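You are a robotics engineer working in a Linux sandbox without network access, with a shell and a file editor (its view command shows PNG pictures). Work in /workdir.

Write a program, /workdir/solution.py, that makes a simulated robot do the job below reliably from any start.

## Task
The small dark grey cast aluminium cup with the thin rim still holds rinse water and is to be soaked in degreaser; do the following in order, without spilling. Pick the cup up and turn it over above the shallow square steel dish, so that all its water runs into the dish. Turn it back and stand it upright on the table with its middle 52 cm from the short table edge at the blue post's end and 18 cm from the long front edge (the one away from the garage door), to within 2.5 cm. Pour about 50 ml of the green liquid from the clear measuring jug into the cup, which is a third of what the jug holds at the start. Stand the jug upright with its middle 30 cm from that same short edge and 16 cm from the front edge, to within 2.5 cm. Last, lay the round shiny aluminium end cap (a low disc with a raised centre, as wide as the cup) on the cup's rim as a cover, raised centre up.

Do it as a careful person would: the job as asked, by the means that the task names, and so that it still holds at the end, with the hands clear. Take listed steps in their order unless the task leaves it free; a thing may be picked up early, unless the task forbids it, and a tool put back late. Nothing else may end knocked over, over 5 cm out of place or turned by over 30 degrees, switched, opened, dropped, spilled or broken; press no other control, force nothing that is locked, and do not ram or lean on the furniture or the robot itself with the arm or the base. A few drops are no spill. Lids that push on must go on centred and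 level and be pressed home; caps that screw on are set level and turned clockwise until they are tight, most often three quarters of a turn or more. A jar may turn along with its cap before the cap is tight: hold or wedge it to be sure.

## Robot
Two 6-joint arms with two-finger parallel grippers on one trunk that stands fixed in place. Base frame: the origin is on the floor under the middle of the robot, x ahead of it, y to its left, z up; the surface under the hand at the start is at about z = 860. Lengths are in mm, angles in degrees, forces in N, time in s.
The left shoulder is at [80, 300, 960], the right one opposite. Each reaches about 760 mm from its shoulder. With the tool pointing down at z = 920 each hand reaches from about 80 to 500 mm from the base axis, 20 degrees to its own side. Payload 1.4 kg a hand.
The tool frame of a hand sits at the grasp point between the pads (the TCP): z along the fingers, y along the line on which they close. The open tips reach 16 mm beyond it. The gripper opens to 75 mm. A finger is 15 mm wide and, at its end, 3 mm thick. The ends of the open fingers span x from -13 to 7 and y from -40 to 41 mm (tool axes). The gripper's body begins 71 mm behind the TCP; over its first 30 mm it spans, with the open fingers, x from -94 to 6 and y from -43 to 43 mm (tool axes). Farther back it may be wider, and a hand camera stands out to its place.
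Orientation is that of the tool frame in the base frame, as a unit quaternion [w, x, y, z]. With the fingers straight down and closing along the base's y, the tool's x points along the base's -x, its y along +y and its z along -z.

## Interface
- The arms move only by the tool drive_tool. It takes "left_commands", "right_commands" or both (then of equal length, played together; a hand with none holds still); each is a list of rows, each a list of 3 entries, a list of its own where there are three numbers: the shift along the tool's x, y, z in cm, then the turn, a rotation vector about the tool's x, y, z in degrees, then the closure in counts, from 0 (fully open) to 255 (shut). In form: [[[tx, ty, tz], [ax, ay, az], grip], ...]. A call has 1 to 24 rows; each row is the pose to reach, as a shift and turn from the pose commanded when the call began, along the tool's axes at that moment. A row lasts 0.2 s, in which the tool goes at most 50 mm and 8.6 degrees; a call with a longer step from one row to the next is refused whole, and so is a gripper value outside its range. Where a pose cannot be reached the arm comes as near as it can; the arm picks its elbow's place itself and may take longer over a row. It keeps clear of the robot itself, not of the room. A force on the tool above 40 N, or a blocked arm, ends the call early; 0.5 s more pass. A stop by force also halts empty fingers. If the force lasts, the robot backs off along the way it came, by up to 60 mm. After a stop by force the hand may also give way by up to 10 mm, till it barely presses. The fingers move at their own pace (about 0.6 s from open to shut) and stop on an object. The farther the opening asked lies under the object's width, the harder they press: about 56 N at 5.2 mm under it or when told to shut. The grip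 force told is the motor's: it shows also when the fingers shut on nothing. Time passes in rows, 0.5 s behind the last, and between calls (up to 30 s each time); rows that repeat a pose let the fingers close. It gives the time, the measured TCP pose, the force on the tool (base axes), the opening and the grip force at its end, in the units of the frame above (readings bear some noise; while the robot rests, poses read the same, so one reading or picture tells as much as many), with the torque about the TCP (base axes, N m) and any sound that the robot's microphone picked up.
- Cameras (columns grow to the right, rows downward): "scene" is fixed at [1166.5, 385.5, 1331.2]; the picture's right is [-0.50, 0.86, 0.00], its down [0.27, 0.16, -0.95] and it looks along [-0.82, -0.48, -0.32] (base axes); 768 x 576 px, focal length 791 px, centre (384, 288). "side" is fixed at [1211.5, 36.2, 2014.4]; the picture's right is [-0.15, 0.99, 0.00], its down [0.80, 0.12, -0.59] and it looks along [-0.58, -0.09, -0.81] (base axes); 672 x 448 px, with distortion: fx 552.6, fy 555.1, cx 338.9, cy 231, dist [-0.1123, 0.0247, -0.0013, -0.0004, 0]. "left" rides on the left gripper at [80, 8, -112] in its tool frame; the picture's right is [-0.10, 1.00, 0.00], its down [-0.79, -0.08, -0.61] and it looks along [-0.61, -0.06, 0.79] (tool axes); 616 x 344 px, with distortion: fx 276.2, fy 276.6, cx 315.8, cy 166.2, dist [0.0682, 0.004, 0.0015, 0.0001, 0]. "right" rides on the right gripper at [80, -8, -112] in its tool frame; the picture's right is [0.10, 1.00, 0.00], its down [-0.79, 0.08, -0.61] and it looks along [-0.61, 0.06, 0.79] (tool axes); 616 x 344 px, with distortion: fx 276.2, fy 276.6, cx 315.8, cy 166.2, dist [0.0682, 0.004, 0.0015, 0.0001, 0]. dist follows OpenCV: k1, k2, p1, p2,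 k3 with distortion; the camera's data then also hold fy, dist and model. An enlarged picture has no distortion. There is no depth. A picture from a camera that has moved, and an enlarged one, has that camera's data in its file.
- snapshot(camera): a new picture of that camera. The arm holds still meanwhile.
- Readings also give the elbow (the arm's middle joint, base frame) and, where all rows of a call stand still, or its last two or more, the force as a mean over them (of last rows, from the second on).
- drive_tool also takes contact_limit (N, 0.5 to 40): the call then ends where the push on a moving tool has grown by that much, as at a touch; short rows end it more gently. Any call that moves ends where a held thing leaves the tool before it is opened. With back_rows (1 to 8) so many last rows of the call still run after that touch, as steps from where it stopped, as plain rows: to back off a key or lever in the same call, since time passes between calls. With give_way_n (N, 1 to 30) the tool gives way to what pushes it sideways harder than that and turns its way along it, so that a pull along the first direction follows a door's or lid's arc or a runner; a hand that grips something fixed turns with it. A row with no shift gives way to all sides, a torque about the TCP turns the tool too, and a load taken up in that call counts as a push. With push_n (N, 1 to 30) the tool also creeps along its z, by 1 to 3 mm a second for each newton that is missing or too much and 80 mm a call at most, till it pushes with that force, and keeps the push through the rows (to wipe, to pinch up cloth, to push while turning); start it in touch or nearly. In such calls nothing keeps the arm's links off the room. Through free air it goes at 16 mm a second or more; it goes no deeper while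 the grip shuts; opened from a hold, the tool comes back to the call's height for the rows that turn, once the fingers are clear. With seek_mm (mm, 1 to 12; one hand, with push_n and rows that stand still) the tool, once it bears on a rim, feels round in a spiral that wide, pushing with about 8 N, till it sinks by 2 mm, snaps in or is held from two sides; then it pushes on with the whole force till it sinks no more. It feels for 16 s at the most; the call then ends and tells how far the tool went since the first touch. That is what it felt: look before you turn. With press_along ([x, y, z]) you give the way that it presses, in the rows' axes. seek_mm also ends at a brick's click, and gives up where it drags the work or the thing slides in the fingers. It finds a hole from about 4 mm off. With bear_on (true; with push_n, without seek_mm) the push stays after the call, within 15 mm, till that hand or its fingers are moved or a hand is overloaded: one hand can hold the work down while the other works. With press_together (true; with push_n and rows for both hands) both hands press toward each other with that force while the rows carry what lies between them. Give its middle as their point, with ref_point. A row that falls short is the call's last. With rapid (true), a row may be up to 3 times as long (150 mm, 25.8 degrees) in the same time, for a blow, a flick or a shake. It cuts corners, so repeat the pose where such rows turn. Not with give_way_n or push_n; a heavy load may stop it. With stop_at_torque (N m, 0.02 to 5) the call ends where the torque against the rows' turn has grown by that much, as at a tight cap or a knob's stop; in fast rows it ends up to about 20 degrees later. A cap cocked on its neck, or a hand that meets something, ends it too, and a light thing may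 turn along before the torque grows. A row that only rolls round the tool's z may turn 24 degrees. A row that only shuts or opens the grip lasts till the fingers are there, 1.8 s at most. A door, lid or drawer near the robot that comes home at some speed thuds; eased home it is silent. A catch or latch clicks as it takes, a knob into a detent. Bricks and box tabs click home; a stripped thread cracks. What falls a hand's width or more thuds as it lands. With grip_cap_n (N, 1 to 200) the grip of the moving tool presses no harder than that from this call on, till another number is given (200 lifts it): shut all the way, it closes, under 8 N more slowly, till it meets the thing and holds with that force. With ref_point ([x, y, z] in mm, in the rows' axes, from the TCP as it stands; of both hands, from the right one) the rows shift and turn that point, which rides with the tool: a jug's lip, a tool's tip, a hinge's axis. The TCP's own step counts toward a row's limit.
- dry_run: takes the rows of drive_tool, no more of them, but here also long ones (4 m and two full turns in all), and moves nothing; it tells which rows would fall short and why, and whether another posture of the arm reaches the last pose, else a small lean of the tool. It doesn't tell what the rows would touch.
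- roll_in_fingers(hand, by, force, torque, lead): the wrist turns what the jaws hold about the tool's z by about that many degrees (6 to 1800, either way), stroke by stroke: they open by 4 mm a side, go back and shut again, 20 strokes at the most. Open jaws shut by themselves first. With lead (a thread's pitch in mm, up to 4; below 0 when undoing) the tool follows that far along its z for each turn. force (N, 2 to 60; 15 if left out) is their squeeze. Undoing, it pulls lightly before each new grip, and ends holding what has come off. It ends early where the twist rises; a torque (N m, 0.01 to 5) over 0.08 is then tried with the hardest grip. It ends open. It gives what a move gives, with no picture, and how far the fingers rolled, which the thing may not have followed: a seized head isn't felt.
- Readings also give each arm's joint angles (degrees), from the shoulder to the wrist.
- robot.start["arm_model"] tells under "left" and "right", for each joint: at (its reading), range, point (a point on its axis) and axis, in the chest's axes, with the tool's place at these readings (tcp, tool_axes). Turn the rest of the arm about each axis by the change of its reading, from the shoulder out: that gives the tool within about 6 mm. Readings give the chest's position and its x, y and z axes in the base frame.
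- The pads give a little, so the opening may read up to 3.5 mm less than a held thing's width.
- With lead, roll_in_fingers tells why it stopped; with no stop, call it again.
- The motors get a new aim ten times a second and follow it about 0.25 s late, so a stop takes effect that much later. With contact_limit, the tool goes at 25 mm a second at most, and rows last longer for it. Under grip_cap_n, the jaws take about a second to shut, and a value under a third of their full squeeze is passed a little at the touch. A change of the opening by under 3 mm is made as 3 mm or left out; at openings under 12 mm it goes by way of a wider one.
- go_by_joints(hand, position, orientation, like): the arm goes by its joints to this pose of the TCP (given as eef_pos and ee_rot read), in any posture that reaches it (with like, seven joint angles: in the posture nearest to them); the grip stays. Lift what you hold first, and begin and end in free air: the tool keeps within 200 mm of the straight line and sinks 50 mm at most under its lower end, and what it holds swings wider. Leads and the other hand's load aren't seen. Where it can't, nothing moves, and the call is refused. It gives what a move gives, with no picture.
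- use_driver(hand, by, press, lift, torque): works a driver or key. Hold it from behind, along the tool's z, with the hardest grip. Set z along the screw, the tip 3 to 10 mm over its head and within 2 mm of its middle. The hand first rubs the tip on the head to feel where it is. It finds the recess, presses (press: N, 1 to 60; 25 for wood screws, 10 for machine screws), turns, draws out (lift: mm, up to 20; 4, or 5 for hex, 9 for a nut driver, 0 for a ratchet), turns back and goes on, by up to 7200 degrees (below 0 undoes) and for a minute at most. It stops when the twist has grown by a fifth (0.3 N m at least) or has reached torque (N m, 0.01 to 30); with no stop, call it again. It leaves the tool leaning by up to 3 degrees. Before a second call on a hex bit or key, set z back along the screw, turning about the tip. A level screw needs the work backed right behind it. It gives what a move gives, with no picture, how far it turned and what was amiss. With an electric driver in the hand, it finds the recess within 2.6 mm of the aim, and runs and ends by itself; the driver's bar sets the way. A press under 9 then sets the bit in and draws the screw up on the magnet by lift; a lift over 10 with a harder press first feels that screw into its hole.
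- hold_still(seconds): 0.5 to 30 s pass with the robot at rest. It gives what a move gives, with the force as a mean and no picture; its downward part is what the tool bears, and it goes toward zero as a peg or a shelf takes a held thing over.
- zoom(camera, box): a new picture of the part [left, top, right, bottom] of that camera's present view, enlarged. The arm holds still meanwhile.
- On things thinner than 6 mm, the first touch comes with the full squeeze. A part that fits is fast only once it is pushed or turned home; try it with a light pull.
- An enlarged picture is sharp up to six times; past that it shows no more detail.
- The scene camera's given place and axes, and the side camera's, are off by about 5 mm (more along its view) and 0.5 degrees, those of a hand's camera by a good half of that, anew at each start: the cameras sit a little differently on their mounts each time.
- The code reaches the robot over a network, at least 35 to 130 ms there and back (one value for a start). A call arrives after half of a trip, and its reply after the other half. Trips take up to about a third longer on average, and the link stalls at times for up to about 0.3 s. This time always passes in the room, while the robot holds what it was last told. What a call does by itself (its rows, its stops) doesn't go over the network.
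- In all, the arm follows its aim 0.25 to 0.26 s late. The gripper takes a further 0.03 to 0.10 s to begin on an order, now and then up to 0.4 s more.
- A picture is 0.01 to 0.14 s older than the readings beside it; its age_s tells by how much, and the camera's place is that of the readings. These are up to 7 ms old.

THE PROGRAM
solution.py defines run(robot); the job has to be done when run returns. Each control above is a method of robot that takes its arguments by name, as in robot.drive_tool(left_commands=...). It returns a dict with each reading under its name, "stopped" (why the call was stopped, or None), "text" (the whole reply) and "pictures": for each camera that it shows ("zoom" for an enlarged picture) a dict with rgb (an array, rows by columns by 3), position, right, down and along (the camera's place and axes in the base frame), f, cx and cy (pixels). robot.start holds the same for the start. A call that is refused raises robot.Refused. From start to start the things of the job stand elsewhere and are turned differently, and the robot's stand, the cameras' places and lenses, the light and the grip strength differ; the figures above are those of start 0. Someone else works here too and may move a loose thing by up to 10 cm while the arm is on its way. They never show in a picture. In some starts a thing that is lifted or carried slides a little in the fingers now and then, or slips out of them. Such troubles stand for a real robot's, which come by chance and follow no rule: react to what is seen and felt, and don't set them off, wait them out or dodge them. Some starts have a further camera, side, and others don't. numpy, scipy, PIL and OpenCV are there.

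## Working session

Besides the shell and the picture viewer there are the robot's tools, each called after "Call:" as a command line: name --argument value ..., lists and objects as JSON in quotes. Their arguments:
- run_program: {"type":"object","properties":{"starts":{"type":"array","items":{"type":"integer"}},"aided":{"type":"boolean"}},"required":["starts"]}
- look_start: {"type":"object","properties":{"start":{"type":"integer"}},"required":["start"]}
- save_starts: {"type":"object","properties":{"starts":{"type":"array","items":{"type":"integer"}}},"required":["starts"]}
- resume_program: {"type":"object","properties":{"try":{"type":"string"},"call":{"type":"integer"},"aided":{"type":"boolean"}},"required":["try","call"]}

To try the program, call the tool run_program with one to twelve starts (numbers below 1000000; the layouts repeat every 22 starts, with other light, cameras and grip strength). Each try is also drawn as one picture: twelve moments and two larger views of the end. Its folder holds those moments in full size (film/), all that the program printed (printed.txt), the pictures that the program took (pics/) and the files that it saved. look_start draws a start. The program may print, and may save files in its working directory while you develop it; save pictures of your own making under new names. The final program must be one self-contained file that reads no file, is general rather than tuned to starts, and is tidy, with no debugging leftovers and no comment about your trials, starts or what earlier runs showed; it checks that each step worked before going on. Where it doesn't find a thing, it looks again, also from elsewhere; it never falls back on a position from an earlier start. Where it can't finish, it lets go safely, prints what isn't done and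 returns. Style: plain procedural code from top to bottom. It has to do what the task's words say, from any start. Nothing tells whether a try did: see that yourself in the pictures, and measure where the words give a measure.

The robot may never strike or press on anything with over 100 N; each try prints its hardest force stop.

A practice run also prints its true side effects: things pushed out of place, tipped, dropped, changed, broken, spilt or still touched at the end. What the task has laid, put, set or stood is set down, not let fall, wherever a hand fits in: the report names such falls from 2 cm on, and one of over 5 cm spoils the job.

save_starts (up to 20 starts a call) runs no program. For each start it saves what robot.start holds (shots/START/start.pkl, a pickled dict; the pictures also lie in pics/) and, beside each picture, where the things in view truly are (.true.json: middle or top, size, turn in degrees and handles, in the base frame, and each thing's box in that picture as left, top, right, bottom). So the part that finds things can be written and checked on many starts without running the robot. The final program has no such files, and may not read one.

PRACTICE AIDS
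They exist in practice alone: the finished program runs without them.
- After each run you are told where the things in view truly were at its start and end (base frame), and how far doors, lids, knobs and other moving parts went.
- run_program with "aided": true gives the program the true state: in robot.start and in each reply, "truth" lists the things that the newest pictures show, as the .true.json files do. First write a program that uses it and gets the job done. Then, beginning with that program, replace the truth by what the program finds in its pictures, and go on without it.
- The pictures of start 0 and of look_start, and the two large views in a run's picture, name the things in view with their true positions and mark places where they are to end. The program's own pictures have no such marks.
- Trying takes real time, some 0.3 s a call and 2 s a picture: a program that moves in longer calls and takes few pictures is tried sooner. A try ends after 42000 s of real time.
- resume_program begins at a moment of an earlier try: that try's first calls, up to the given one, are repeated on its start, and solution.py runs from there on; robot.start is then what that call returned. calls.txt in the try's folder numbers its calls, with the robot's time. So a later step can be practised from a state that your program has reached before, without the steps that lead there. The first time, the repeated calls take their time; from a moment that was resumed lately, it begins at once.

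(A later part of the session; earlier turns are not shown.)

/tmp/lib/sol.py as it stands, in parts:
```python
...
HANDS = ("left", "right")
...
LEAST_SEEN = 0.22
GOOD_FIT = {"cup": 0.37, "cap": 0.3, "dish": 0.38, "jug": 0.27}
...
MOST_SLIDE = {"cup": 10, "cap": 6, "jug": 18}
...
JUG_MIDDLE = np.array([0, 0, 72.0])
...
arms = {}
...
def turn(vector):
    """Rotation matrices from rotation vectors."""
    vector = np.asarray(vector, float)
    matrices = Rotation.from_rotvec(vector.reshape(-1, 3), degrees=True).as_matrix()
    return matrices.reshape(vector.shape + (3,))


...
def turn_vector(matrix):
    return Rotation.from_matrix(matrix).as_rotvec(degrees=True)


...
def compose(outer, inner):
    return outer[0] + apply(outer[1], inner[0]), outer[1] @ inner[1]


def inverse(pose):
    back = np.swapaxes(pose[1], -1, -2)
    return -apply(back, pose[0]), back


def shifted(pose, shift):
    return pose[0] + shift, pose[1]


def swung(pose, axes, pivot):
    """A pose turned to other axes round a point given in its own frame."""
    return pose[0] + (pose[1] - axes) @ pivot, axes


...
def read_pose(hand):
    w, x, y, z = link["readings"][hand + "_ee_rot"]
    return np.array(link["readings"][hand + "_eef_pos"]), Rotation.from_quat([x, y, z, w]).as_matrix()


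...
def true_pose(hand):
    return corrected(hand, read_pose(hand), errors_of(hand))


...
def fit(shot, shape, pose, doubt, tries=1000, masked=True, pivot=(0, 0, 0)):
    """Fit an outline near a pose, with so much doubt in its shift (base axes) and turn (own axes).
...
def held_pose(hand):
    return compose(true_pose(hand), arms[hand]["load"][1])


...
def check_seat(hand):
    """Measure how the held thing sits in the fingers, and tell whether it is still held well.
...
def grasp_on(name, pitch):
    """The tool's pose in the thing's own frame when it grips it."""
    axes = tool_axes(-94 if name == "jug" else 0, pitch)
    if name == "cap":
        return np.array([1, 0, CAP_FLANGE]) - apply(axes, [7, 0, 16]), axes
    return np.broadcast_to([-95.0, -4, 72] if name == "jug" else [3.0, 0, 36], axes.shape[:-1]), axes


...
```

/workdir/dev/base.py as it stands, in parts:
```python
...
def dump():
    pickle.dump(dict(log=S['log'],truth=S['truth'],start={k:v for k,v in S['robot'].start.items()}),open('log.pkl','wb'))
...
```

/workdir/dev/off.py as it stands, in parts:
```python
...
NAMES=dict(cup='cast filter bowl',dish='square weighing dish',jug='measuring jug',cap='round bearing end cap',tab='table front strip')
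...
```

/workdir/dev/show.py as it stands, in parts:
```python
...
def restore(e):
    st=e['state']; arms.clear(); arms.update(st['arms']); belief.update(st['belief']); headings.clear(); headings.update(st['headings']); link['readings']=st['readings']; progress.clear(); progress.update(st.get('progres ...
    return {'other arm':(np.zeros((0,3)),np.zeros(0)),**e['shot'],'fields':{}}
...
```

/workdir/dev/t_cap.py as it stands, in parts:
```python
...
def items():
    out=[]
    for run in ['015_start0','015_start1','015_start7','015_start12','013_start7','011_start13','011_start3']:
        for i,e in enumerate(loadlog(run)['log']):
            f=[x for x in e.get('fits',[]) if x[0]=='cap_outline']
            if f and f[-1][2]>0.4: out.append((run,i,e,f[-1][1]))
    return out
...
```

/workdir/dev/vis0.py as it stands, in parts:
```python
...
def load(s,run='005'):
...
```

```bash
cd /workdir/dev; cat > k_eval.py <<'E'
import os; os.environ['OMP_NUM_THREADS']=os.environ['OPENBLAS_NUM_THREADS']='1'
from show import *
import copy
cv2.setNumThreads(1)
G=pickle.load(open('/tmp/grips.pkl','rb'))
ideal=inverse(grasp_on('jug',66.0)); FACE=(ideal[1]@turn([1.5,1.9,0.5])).T@Y
def flat(seat): return swung(seat,turn(np.degrees(np.cross(seat[1]@FACE,Y)))@seat[1],JUG_MIDDLE)
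def finish(hand,chosen,has_slid):
    arm=arms[hand]; pose,quality,seen=chosen; INFO[:]=[quality,seen]
    if quality<GOOD_FIT['jug'] or seen<LEAST_SEEN: return False
    arm['load']='jug',compose(inverse(true_pose(hand)),pose)
    if has_slid: arm['firm seat']=arm['load'][1]
    return abs(inverse(arm['load'][1])[0][2]-arm['grip height'])<MOST_SLIDE['jug']
INFO=[0,0]
def va(hand,shot,close,margin=0.07):
    arm=arms[hand]; outline=jug_outline; doubt=np.array([2,2,2,2,0,0.])
    firm,last=(compose(true_pose(hand),flat(s)) for s in(arm['firm seat'],arm['load'][1])); pivot=inverse(arm['firm seat'])[0]
    slide=8*np.eye(6)[2]
    slid=fit(shot,outline,shifted(last,-slide[:3]),3*doubt+slide,2000,pivot=pivot)[0]
    firm,slid=(fit(close,outline,p,doubt,2000,pivot=pivot) for p in(firm,slid))
    if swung(slid[0],firm[0][1],pivot)[0][2]>firm[0][0][2]+15: slid=firm
    has_slid=slid[1]>firm[1]+margin
    chosen=slid if has_slid else firm
    chosen=fit(close,outline,chosen[0],[1,1,1,1,1,0],2000,pivot=JUG_MIDDLE)
    return finish(hand,chosen,has_slid)
def vb(hand,shot,close): return va(hand,shot,close,0.0)
def vc(hand,shot,close): return va(hand,shot,close,0.03)
def cur(hand,shot,close):
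    sol.look=lambda h: shot; sol.enlarge=lambda *a: close
    def f(*a,**k):
        r=fit(*a,**k); INFO[:]=r[1:]; return r
    sol.fit=f
    return check_seat(hand)
def dec(e): 
    e=copy.deepcopy(e); e['shot']['rgb']=cv2.imdecode(e['shot']['rgb'],1); return restore(e)
def evaluate(name,fn):
    A=[]
    for g,(run,C) in enumerate(G):
        chain=None; out=[]
        for i,w,e in C:
            wide=dec(w); close=dec(e); T=e['state']['truth'][NAMES['jug']]
            if chain: arms['left'].update(chain)
            ok=fn('left',wide,close); chain={k:arms['left'][k] for k in('load','firm seat')}
            pose=held_pose('left'); v=pose[1].T@(np.array(T['handles'][0])-T['centre'])
            tilt=np.degrees(np.arctan2(v[2],-v[0]))-5.5
            err=pose[0]+pose[1]@[-15,0,72.5]-T['centre']
            rel=turn_vector(ideal[1].T@chain['load'][1][1])
            A.append((g,i,ok,T.get('tilt',0),tilt,*err,*rel,*INFO))
            out.append(f"{'' if ok else 'X'}{T.get('tilt',0)}:({err[0]:.0f},{err[1]:.0f},{err[2]:.0f})r{rel[0]:.0f}t{tilt:.1f}q{100*INFO[0]:.0f}")
        print(run,*out,flush=True)
    pickle.dump(np.array(A),open(f'/tmp/ev_{name}.pkl','wb'))
if __name__=='__main__':
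    print(FACE)
    for n in sys.argv[1:]: evaluate(n,globals()[n.split('_')[0]])
E
cat > k_sum.py <<'E'
import sys,pickle,numpy as np
np.set_printoptions(suppress=True,precision=2,linewidth=200)
for n in sys.argv[1:]:
    A=pickle.load(open(f'/tmp/ev_{n}.pkl','rb'))
    for tag,m in (('up',A[:,3]<20),('tilted',A[:,3]>45)):
        B=A[m]; e=B[:,5:8]-np.median(B[:,5:8],0); h=np.hypot(e[:,0],e[:,1])
        print(f'{n:6}{tag:7}',len(B),'bad',int((B[:,2]==0).sum()),'lowq',int((B[:,11]<0.27).sum()),'med',np.median(B[:,5:8],0),'sd',e.std(0),'hor 95/max',np.percentile(h,[95,100]),'z max',np.abs(e[:,2]).max().round(1),'tilt',B[:,4].mean().round(2),B[:,4].std().round(2),np.abs(B[:,4]).max().round(2),'q',np.percentile(B[:,11],[0,5,50]))
E
(python k_eval.py va cur > /tmp/e1.txt 2>&1 &) ; timeout 570 python k_eval.py vb > /tmp/e2.txt 2>&1; cat /tmp/e2.txt | cut -c1-260
```

```text
[ 1.   -0.08  0.03]
029_start10 1:(2,-1,2)r1t-1.2q57 1:(2,1,-2)r2t-0.4q46 33:(3,1,-0)r1t0.0q39 49:(4,1,2)r2t-0.5q42 58:(5,2,1)r1t0.3q41 58:(5,2,2)r1t0.3q40 1:(3,-2,4)r1t-0.5q54 1:(3,-4,3)r1t0.8q54
029_start12 2:(-2,1,3)r-1t0.2q44 2:(1,4,-3)r0t0.3q44 35:(3,2,1)r1t-1.0q39 49:(3,2,1)r1t0.1q43 58:(3,2,0)r1t-0.4q44 59:(3,2,1)r1t-0.5q44 1:(1,8,0)r1t0.5q51 1:(0,8,-1)r1t0.2q45
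029_start15 1:(-0,3,8)r-0t0.1q58 1:(2,5,-1)r1t-0.4q48 1:(-1,4,8)r1t0.1q47 4:(-1,3,7)r1t-0.6q50
029_start15 1:(-4,-1,5)r1t-0.4q43 1:(6,4,2)r1t-0.6q52 34:(7,5,-1)r0t-0.8q46 50:(7,5,-0)r1t0.4q45 58:(6,4,-1)r2t0.8q48 59:(6,4,-1)r2t0.1q47 2:(2,3,-0)r0t-0.9q46 1:(2,2,-0)r0t-0.3q53
029_start16 2:(0,6,2)r1t0.6q56 0:(2,0,-1)r1t-0.5q48 35:(3,-1,1)r0t0.0q41 49:(5,4,-2)r1t0.5q41 59:(4,-2,2)r1t0.1q49 58:(4,-2,2)r0t-0.0q46 2:(2,-4,4)r-0t-0.3q56 2:(2,-4,4)r-0t-0.3q53
029_start3 2:(1,-1,5)r1t-0.3q61 1:(1,2,-1)r1t0.2q57 35:(2,2,0)r1t0.3q45 50:(3,2,0)r1t-0.7q46 58:(2,3,0)r2t-0.3q44 57:(3,1,0)r2t-0.5q46 0:(0,-1,3)r1t0.7q50 3:(-1,-1,3)r2t-0.5q52
029_start9 1:(3,-0,4)r0t-0.7q51 1:(6,2,-1)r1t-1.0q54 35:(6,1,-0)r1t-0.6q41 50:(7,1,1)r1t-0.8q42 58:(7,4,-1)r0t0.0q49 58:(7,3,-1)r0t-0.7q49 1:(4,6,0)r1t0.4q45 1:(5,-1,2)r-0t-0.0q49
029_start9 2:(5,0,3)r0t-0.6q52 1:(3,1,3)r0t-0.1q53 0:(4,0,3)r0t-1.1q54
030_start24 2:(1,7,-1)r2t-0.3q54 1:(0,1,-1)r2t-0.4q50 34:(2,1,1)r2t0.2q40 50:(3,2,1)r2t-0.4q42 61:(3,1,2)r2t-0.1q40 58:(2,2,2)r2t0.6q42 2:(2,-2,3)r1t1.0q60 2:(1,-3,4)r2t-0.3q55
030_start26 2:(1,2,6)r2t0.1q55 0:(2,2,-2)r2t0.2q54 34:(3,2,1)r2t0.1q47 50:(3,3,1)r2t0.7q42 57:(5,5,-1)r1t0.0q44 57:(5,4,-1)r1t-0.6q44 1:(3,1,4)r1t0.2q58 0:(2,-0,4)r1t0.6q60
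030_start27 2:(-3,-0,2)r3t-0.5q52 1:(-1,2,-2)r1t0.3q47 35:(0,1,0)r1t-0.1q36 50:(1,0,0)r1t-0.7q40 58:(2,0,0)r2t0.3q39 59:(1,0,2)r1t-0.0q39 1:(-1,-3,1)r1t-0.2q51 1:(-1,-2,2)r1t-0.8q55
030_start30 2:(4,-0,4)r1t-0.6q55 3:(2,3,-1)r1t0.3q55 35:(3,4,-1)r3t0.0q48 50:(3,4,0)r3t0.6q43 58:(3,4,-0)r2t0.2q42 58:(3,4,0)r3t1.1q41 1:(2,2,3)r1t0.8q52 2:(1,1,5)r1t-0.7q59
030_start33 2:(-2,-0,1)r1t-1.2q59 2:(1,2,-0)r0t-0.3q50 35:(3,1,2)r0t0.1q39 50:(3,1,2)r0t-0.6q43 58:(3,2,2)r1t-0.2q44 59:(3,1,2)r1t-0.4q46 1:(1,0,3)r-0t-0.6q47 1:(2,-0,3)r-1t0.1q49
030_start35 2:(-0,0,6)r2t0.4q56 1:(2,4,-2)r2t0.1q48 35:(3,3,1)r3t0.1q40 49:(5,3,0)r2t-0.2q43 57:(4,2,1)r3t0.3q41 58:(4,3,1)r3t-0.1q41 2:(1,-0,3)r1t-0.2q60 0:(1,-1,3)r1t-0.8q63
030_start38 2:(-1,10,2)r2t0.2q53 1:(-1,4,-2)r1t-0.8q48 35:(1,4,1)r0t-0.8q40 49:(3,8,-3)r-0t-1.1q38 58:(1,3,1)r0t-0.0q43 58:(1,3,1)r1t0.4q43 1:(-0,4,-1)r0t-0.0q46 35:(-0,3,1)r0t-1.3q39 50:(0,2,1)r-0t-0.9q43 58:(0,3,1)r0t-0.2q45 59:(0,3,2)r1t-0.0q41 1:(-2,1,4)r2
030_start39 3:(-0,2,2)r-1t-0.2q53 X1:(0,4,-2)r-1t-1.0q60 X2:(1,1,4)r-1t0.8q43 X0:(2,8,-0)r0t0.3q43
030_start39 1:(1,-0,3)r-0t-0.4q52 X1:(2,3,-2)r2t0.2q48 X3:(2,2,2)r1t0.1q51 X2:(2,3,2)r1t-0.1q49
030_start39 1:(0,3,1)r2t0.4q55 2:(1,5,-3)r2t-0.4q49 35:(3,5,-1)r1t-0.5q40 50:(3,4,-1)r1t-0.7q43 58:(3,4,-0)r1t-0.4q38 58:(4,5,-0)r1t0.4q42 2:(1,2,3)r-0t-0.5q52 1:(1,1,1)r0t0.3q51
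030_start40 2:(2,2,8)r1t-0.7q49 4:(2,4,-2)r1t0.1q48 35:(3,4,-0)r1t1.0q41 49:(4,3,0)r1t-0.4q40 58:(4,7,-5)r1t-1.1q51 57:(4,7,-4)r1t-0.4q46 0:(-0,-1,3)r1t-1.4q56 2:(-0,-1,2)r2t-0.3q53
030_start41 2:(1,5,3)r2t0.5q47 1:(1,1,-2)r2t-0.7q49 34:(3,-0,1)r1t-0.4q35 50:(3,0,-0)r1t-0.5q40 57:(4,2,-1)r1t-0.3q42 59:(3,0,1)r1t-0.6q41 1:(2,-2,3)r1t-0.8q54 0:(1,-1,0)r0t0.4q54
030_start42 1:(2,3,2)r2t-0.5q60 0:(4,5,-2)r2t-0.5q47 36:(4,3,1)r2t-0.2q38 51:(5,3,0)r3t-0.2q39 59:(5,4,0)r3t-0.0q38 59:(5,4,0)r2t0.2q37 2:(4,8,1)r1t-0.0q50 1:(3,5,1)r1t-0.4q49
030_start9 1:(5,8,1)r1t-0.8q50 1:(6,2,-1)r2t-0.3q46 35:(7,1,1)r1t-0.2q39 50:(7,1,1)r2t-0.5q41 58:(7,3,-0)r1t-0.4q37 59:(7,1,1)r2t0.5q39 3:(3,2,5)r-0t-0.7q47 0:(3,-2,4)r1t-0.2q44
032_start28 2:(-1,2,6)r1t-0.3q53 2:(0,4,-2)r2t0.0q45 35:(2,4,0)r1t-0.1q37 50:(2,3,0)r2t-0.8q40 58:(2,3,-0)r2t-0.0q40 59:(2,3,1)r2t0.4q41 1:(-1,1,2)r1t-0.5q57 1:(-0,-1,1)r1t0.5q50
032_start31 2:(3,3,3)r1t-0.8q56 1:(3,3,-2)r2t-0.3q55 35:(4,2,1)r2t0.1q41 51:(5,2,1)r2t-0.5q40 58:(5,2,1)r1t0.7q40 59:(5,2,1)r2t0.4q41 1:(4,2,4)r1t-0.3q50 2:(5,2,3)r-0t0.3q51
032_start53 2:(2,4,2)r1t-0.5q47 1:(4,3,-2)r2t-0.3q42 35:(4,1,-1)r2t-0.1q36 50:(5,2,0)r2t0.3q38 58:(4,2,1)r2t0.1q36 58:(5,1,1)r2t0.0q36 1:(2,1,2)r1t-0.1q53 1:(2,1,1)r0t-1.0q53
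032_start9 2:(4,11,1)r0t-0.6q54 1:(5,3,-0)r-0t-0.3q51 35:(5,3,0)r1t-0.1q41 49:(6,3,2)r2t-0.1q43 58:(6,3,2)r2t0.6q42 59:(6,3,1)r2t0.7q42 2:(4,3,4)r-0t-0.8q47 1:(4,3,3)r0t-0.6q47
034_start101 2:(1,0,5)r2t-0.3q53 2:(5,2,-3)r3t-0.6q44 35:(7,1,-0)r2t0.2q38 52:(7,1,-1)r3t-0.5q44 59:(7,1,-0)r3t0.2q42 60:(7,0,0)r3t-0.1q40 2:(6,-2,3)r1t-0.3q55 1:(5,-2,2)r1t0.1q58
039_start124 2:(1,0,3)r1t-0.6q57 1:(-1,4,-5)r1t0.5q47 36:(-0,4,-2)r2t-0.5q35 49:(1,2,-1)r3t0.2q43 58:(0,2,-1)r2t0.2q40 59:(1,3,-2)r2t-0.1q38 58:(1,3,-1)r2t-0.1q40 2:(-1,7,0)r1t0.0q57 1:(-3,1,1)r1t-0.4q56
039_start125 2:(2,6,5)r3t-0.7q49 X1:(2,4,-2)r4t-0.4q44 35:(3,2,2)r3t-0.1q42 50:(3,3,2)r4t0.4q44 58:(3,4,1)r4t0.5q44 58:(3,5,0)r3t-0.3q42 58:(3,4,1)r4t-0.5q43 X1:(1,3,-0)r3t0.1q43 2:(3,4,8)r2t-0.5q46 1:(3,4,8)r3t0.1q53
039_start125 1:(1,5,6)r1t-0.2q44 0:(1,7,-4)r-0t-0.6q51 34:(1,7,-3)r-1t-0.7q39 51:(2,7,-1)r-1t0.0q40 58:(1,8,-2)r-1t-0.2q38 58:(1,6,-1)r-1t-0.5q41 58:(1,6,-1)r-0t-0.3q42 2:(-4,4,3)r-1t-1.2q56 1:(-4,4,1)r-0t0.1q53
039_start128 2:(4,2,4)r2t-0.1q45 1:(3,4,-3)r2t-0.5q47 36:(4,5,0)r2t-0.3q43 50:(5,4,-0)r3t0.3q41 59:(5,9,-4)r2t-0.9q50 58:(6,9,-6)r2t-0.2q38 58:(5,10,-3)r1t-1.4q44 0:(4,0,2)r2t0.2q49 1:(4,0,1)r1t-0.5q51
047_start167 2:(4,1,5)r2t-0.3q52 1:(4,4,-3)r2t-0.1q42 35:(6,4,0)r2t-0.0q36 51:(7,3,1)r2t0.3q37 58:(6,3,1)r2t-0.4q35 59:(7,3,1)r2t0.7q38 60:(7,3,1)r2t0.1q37 3:(5,-1,4)r0t-0.0q52 0:(5,0,4)r1t-0.4q48
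047_start169 2:(-0,9,4)r3t0.9q44 1:(3,3,-1)r2t-0.3q47 35:(3,2,0)r1t-0.0q38 50:(4,2,0)r1t-0.6q36 57:(5,1,1)r2t0.5q37 59:(4,1,2)r2t0.4q34 3:(-1,2,6)r1t-0.4q50 2:(0,2,7)r1t-1.1q47
047_start169 1:(1,7,2)r2t-0.2q44 X3:(3,4,-3)r6t-0.4q44 X5:(-2,4,1)r4t1.6q34 X3:(0,7,2)r2t1.0q35
047_start169 3:(-3,-1,5)r0t-0.3q45 2:(3,7,-5)r-1t-0.0q42 37:(5,4,-3)r-2t-0.1q39 51:(4,3,0)r-1t-0.7q44 59:(6,5,-2)r-2t-0.3q41 59:(5,3,-1)r-1t-0.5q42 1:(-2,6,5)r-0t-0.4q47 X0:(1,5,5)r-2t-0.3q45
047_start169 X3:(-0,-2,4)r-2t-0.4q52
```

```bash
cd /workdir/dev; for i in $(seq 56); do [ -f /tmp/ev_cur.pkl ] && break; sleep 10; done; python k_sum.py cur va vb; grep 169 /tmp/e1.txt | cut -c1-260
```

```text
cur   up      142 bad 13 lowq 0 med [1.68 1.89 1.92] sd [2.34 3.09 2.55] hor 95/max [ 7.44 10.64] z max 6.4 tilt -0.09 0.7 2.79 q [0.36 0.41 0.53]
cur   tilted  98 bad 0 lowq 0 med [4.33 2.8  0.35] sd [2.07 2.06 1.65] hor 95/max [5.67 6.86] z max 5.3 tilt -0.15 0.68 2.35 q [0.35 0.38 0.42]
va    up      142 bad 14 lowq 0 med [1.28 1.66 2.43] sd [2.35 3.15 2.58] hor 95/max [ 7.29 10.14] z max 6.8 tilt -0.19 0.57 1.99 q [0.32 0.42 0.5 ]
va    tilted  98 bad 0 lowq 0 med [ 4.23  3.9  -0.12] sd [1.91 2.28 1.91] hor 95/max [5.48 5.75] z max 6.4 tilt -0.13 0.52 1.78 q [0.31 0.33 0.41]
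vb    up      142 bad 13 lowq 0 med [1.53 1.82 2.13] sd [2.17 2.92 2.9 ] hor 95/max [6.1 9.3] z max 7.6 tilt -0.21 0.5 1.56 q [0.34 0.43 0.51]
vb    tilted  98 bad 0 lowq 0 med [3.88 2.78 0.43] sd [1.92 2.11 1.54] hor 95/max [4.98 6.98] z max 6.3 tilt -0.1 0.48 1.43 q [0.34 0.37 0.42]
047_start169 2:(-0,9,4)r3t0.9q44 1:(3,1,2)r2t-0.1q44 35:(3,2,0)r1t-0.0q38 50:(6,6,-2)r2t-0.2q34 57:(7,6,-3)r2t0.1q34 59:(7,6,-3)r2t-0.1q33 3:(1,10,5)r1t-0.1q49 2:(1,9,6)r3t-2.0q51
047_start169 1:(-1,-1,5)r2t-1.1q44 X3:(3,4,-3)r6t-0.4q44 X5:(-2,5,1)r4t1.8q34 X3:(-3,4,3)r5t1.8q32
047_start169 3:(-2,-2,5)r-1t-0.4q45 2:(2,1,4)r-1t0.5q38 37:(5,3,-2)r-2t-0.0q37 51:(4,2,1)r-1t-0.7q44 59:(5,4,-1)r-2t-0.2q41 59:(5,3,-0)r-1t-0.5q42 X1:(-2,-2,7)r-3t-0.4q45 X0:(-0,-1,7)r-2t-1.3q43
047_start169 X3:(-0,-2,4)r-2t-0.4q52
047_start169 2:(-1,3,6)r2t0.2q49 1:(2,3,2)r4t-0.2q44 35:(4,1,1)r1t-0.2q38 50:(3,2,-0)r1t-1.1q37 57:(5,2,0)r2t0.8q38 59:(5,3,0)r2t-0.2q38 3:(1,10,4)r2t1.2q51 2:(1,2,6)r2t-1.1q47
047_start169 1:(-1,1,3)r1t-0.7q46 X3:(3,4,-3)r6t-0.1q46 X5:(-3,8,3)r6t-0.9q40 X3:(-2,1,3)r5t1.0q39
047_start169 X3:(-3,-6,6)r-1t-0.9q46 2:(3,1,2)r-0t0.5q43 37:(5,3,-1)r-2t-0.2q40 51:(5,2,0)r-1t-0.9q45 59:(6,4,-1)r-2t-0.7q41 59:(5,3,-1)r-1t-0.4q43 1:(0,7,5)r-1t-0.6q52 X0:(-0,5,5)r-3t-0.9q39
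047_start169 X3:(1,3,3)r-2t0.0q54
```

```bash
cd /workdir/dev; grep -n -A22 "PICK cup" ../runs/047_start167/dev.txt | cut -c1-200 | head -90; grep -n "brisk\|MEAS\|brink" ../runs/047_start167/dev.txt | cut -c1-200
```

```text
14:[31 44.3] PICK cup
15-[38 51.5]  fit 17 cup at [502.3, 73.9, 860.7] moved [4.2, 0.7, 0.7] [0.0, 0.0, 0.0] q 0.73 seen 1.00
16-[43 55.7]  fit 19 cup at [501.9, 71.9, 860.0] moved [1.3, -1.8, -0.0] [0.0, 0.0, 0.0] q 0.71 seen 1.00
17-[49 60.8]  fit 21 cup at [500.7, 73.0, 859.1] moved [-0.4, -0.0, -0.9] [0.0, 0.0, 0.0] q 0.73 seen 0.82
18-[51 62.4]  fit 22 cup at [501.8, 71.6, 859.7] moved [0.7, -0.5, 8.0] [0.3, 1.8, -0.0] q 0.74 seen 0.52
19-[52 62.4]  fit 23 cup at [502.0, 71.3, 859.9] moved [0.9, -0.8, 0.2] [-0.0, 0.1, -0.0] q 0.75 seen 0.54
20-[52 62.4]  fit 23 cup at [501.3, 70.8, 859.9] moved [-0.5, -0.8, 0.1] [-0.1, -0.4, 0.0] q 0.73 seen 0.52
21-[56 66.9]  fit 24 cup at [501.3, 70.3, 876.3] moved [-0.1, 0.2, 9.1] [3.2, -0.9, -0.0] q 0.69 seen 0.52
22-[57 66.9]  fit 25 cup at [502.4, 68.5, 875.1] moved [0.9, -1.5, -0.1] [-0.0, -0.5, 0.0] q 0.73 seen 0.53
23-[57 66.9]  fit 25 cup at [501.9, 68.7, 876.0] moved [0.6, -1.6, -0.3] [-0.6, 0.1, -0.0] q 0.74 seen 0.52
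24-[57 66.9] picked right err [-0.4, -0.0, -0.0] F [4.2, 2.7, -2.3] open 61.50 cup at [502.4, 68.5, 875.1] tilt 0.66 true 0 cerr [4.3, -1.2, 0.6]
25-[58 66.9] stopped stopped in row 6 (right hand): the held thing left the tool; the commanded pose is now the measured one
26-[58 71.3] TROUBLE in travel the right arm stopped: stopped in row 6 (right hand): the held thing left the tool; the commanded pose is now the measured one
27-[58 71.3] TROUBLE in empty_cup the right arm stopped: stopped in row 6 (right hand): the held thing left the tool; the commanded pose is now the measured one
28-[58 71.3] RECOVER
29-[58 71.3] let go right err [0.0, 0.0, 0.0] F [-0.1, 0.0, 0.4] open 0.00 cup at [505.2, 63.0, 902.9] tilt 1.94 true 0 cerr [8.4, -6.5, 42.4]
30-[67 86.9]  fit 27 jug at [602.5, 387.8, 859.6] moved [2.4, -2.0, -0.4] [0.0, 0.0, -0.0] q 0.49 seen 0.91
31-[67 86.9]  fit 27 jug at [602.6, 387.8, 859.5] moved [0.1, -0.0, -0.0] [0.0, 0.0, 0.4] q 0.49 seen 0.91
32-[71 93.5]  fit 29 dish at [455.5, -158.9, 865.1] moved [-5.4, -1.1, 5.1] [0.0, 0.0, 0.2] q 0.75 seen 1.00
33-[74 97.2]  fit 31 cup at [497.0, 66.7, 863.5] moved [-8.2, 3.7, 3.5] [0.0, 0.0, 0.0] q 0.71 seen 1.00
34-[77 100.7]  fit 33 cap at [639.9, -53.8, 863.1] moved [-0.9, 0.4, 3.1] [0.0, 0.0, 0.0] q 0.63 seen 1.00
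35:[77 100.7] PICK cup
36-[81 104.9]  fit 35 cup at [499.1, 69.9, 859.6] moved [0.9, 0.8, -0.4] [0.0, 0.0, 0.0] q 0.74 seen 1.00
37-[85 108.0]  fit 37 cup at [500.5, 68.3, 859.0] moved [1.9, -1.1, -1.0] [0.0, 0.0, 0.0] q 0.65 seen 1.00
38-[88 109.8]  fit 39 cup at [500.7, 68.7, 859.2] moved [1.7, -0.4, -0.8] [0.0, 0.0, 0.0] q 0.68 seen 0.86
39-[90 111.5]  fit 40 cup at [498.6, 68.3, 859.9] moved [-0.6, -0.5, 8.0] [-1.7, 1.8, -0.0] q 0.70 seen 0.54
40-[91 111.5]  fit 41 cup at [499.7, 69.5, 860.2] moved [0.5, 0.6, 0.3] [0.7, -0.3, 0.0] q 0.74 seen 0.54
41-[91 111.5]  fit 41 cup at [499.3, 69.0, 859.2] moved [0.7, 0.7, -0.7] [-0.3, -0.2, 0.0] q 0.72 seen 0.55
42-[97 118.1]  fit 42 cup at [498.4, 67.9, 877.0] moved [-1.2, -0.7, 7.4] [-0.3, 2.2, 0.0] q 0.71 seen 0.52
43-[98 118.1]  fit 43 cup at [498.9, 68.1, 877.5] moved [-0.7, -0.4, -0.0] [-0.1, -0.1, -0.0] q 0.74 seen 0.52
44-[98 118.1]  fit 43 cup at [498.7, 68.4, 877.1] moved [0.3, 0.5, 0.1] [0.8, -0.7, -0.0] q 0.77 seen 0.52
45-[98 118.1] picked right err [-0.2, 0.1, 2.0] F [1.0, 1.2, -0.8] open 61.10 cup at [498.9, 68.1, 877.5] tilt 0.68 true 0 cerr [3.7, -1.1, 0.0]
46-[100 128.8] carried right err [1.4, 4.5, 6.4] F [0.7, -0.2, -0.2] open 61.10 cup at [449.1, -125.3, 890.4] tilt 1.72 true 3 cerr [-0.2, -4.1, -1.1]
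47-[104 138.7]  fit 45 dish at [467.3, -158.9, 852.8] moved [7.6, -0.8, -7.2] [0.0, 0.0, -0.4] q 0.70 seen 0.71
48-[105 138.7]  fit 46 cup at [451.5, -122.5, 891.6] moved [0.3, 0.3, 9.1] [0.6, -1.6, -0.0] q 0.64 seen 0.52
49-[106 138.7]  fit 47 cup at [451.3, -122.6, 890.9] moved [-0.5, 0.8, 0.5] [0.7, 0.4, 0.0] q 0.67 seen 0.54
50-[106 138.7]  fit 47 cup at [451.3, -122.4, 891.5] moved [-0.2, 0.1, -0.1] [0.1, 0.2, 0.0] q 0.70 seen 0.52
51-[109 148.3] tip 30 right err [2.5, -0.4, 0.2] F [3.8, 3.1, -1.0] open 61.10 cup at [452.0, -105.5, 900.5] tilt 29.76 true 30 cerr [2.4, -1.7, -1.6]
52-[110 149.3] brink right err [0.0, -0.2, -0.4] F [2.8, 1.7, -1.3] open 61.10 cup at [449.4, -105.3, 899.9] tilt 29.75 true 30 cerr [1.9, -0.5, -2.2]
53-[111 154.7] brisk 130.00 right err [1.1, 1.0, 6.4] F [1.6, -1.3, -0.4] open 61.10 cup at [457.4, -132.9, 1011.7] tilt 128.06 true 128 cerr [0.2, 1.2, -6.2]
54-[114 154.7]  fit 49 cup at [458.8, -131.9, 1010.3] moved [1.5, 1.4, 6.2] [0.5, -1.0, 1.4] q 0.64 seen 0.54
55-[115 154.7]  fit 50 cup at [457.2, -133.2, 1011.5] moved [0.0, -0.9, -0.2] [0.7, 0.2, 0.0] q 0.70 seen 0.54
56-[115 154.7]  fit 50 cup at [458.8, -131.9, 1010.4] moved [-0.0, 0.0, 0.1] [-0.4, -0.2, 0.1] q 0.70 seen 0.54
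57-[115 154.7] brink right err [1.1, 1.1, 6.4] F [1.6, -1.3, -0.4] open 61.10 cup at [457.2, -133.2, 1011.5] tilt 128.13 true 128 cerr [-0.0, 0.9, -6.5]
52:[110 149.3] brink right err [0.0, -0.2, -0.4] F [2.8, 1.7, -1.3] open 61.10 cup at [449.4, -105.3, 899.9] tilt 29.75 true 30 cerr [1.9, -0.5, -2.2]
53:[111 154.7] brisk 130.00 right err [1.1, 1.0, 6.4] F [1.6, -1.3, -0.4] open 61.10 cup at [457.4, -132.9, 1011.7] tilt 128.06 true 128 cerr [0.2, 1.2, -6.2]
57:[115 154.7] brink right err [1.1, 1.1, 6.4] F [1.6, -1.3, -0.4] open 61.10 cup at [457.2, -133.2, 1011.5] tilt 128.13 true 128 cerr [-0.0, 0.9, -6.5]
58:[116 163.3] brisk 125.83 right err [-6.7, -0.6, 0.8] F [-3.9, -2.2, -0.8] open 61.10 cup at [441.7, -105.2, 901.6] tilt 31.15 true 31 cerr [0.9, 0.2, -1.8]
121:[224 340.8] brink left err [0.2, 0.8, -2.4] F [-3.0, 0.2, -2.4] open 9.70 jug at [428.8, -45.3, 919.0] tilt 60.80 true 62 cerr [6.3, 3.8, -0.6]
122:[225 345.8] brisk 75.20 left err [6.5, -0.1, -1.1] F [4.7, -2.0, -2.7] open 9.70 jug at [435.8, -47.7, 919.7] tilt 56.61 true 57 cerr [6.7, 4.1, 3.1]
125:[234 356.9] MEASURED 56.65
```

```bash
cd /workdir/dev; cat > /tmp/k2.py <<'E'
import sys; sys.path.insert(0,'/workdir/dev')
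from show import *
import glob
A=pickle.load(open('/tmp/ev_vb.pkl','rb')); R=[]
for g in set(A[:,0]):
    B=A[(A[:,0]==g)&(A[:,3]>45)][-3:]
    if len(B)==3: R.append((B[:,4].mean(),(B[:,4]+B[:,9]-1.9).mean()))
R=np.array(R)
for w in (0,.25,.5,.75,1): e=w*R[:,0]+(1-w)*R[:,1]; print(w,e.mean().round(2),e.std().round(2),np.abs(e-e.mean()).max().round(2))
ideal=inverse(grasp_on('jug',66.0)); np.set_printoptions(precision=4); print((ideal[1]@turn([1.5,1.9,0.9])).T@Y)
D={}
for p in sorted(glob.glob('/workdir/runs/03*/log.pkl')):
    for e in pickle.load(open(p,'rb'))['log']:
        restore(e)
        for h in HANDS: D.setdefault(arms[h]['load'] and arms[h]['load'][0],[]).append(arms[h]['commanded'][0][2]-read_pose(h)[0][2])
for k,v in D.items(): print(k,np.percentile(v,[0,1,5,50,95,100]))
E
python /tmp/k2.py
```

```text
0 -0.12 0.36 0.97
0.25 -0.12 0.33 0.92
0.5 -0.12 0.31 0.86
0.75 -0.11 0.31 0.81
1 -0.11 0.33 0.75
[ 0.9958 -0.085   0.0351]
None [-9.3908 -5.6921 -3.7893 -0.5396  4.5274 11.2188]
cup [-7.9908 -5.3898 -2.1945  3.5923 23.1247 26.7258]
jug [-8.0474 10.8198 14.7899 25.0546 40.1064 49.5586]
cap [-12.889  -11.9886 -10.8704   3.9552  20.5645  23.7569]
```

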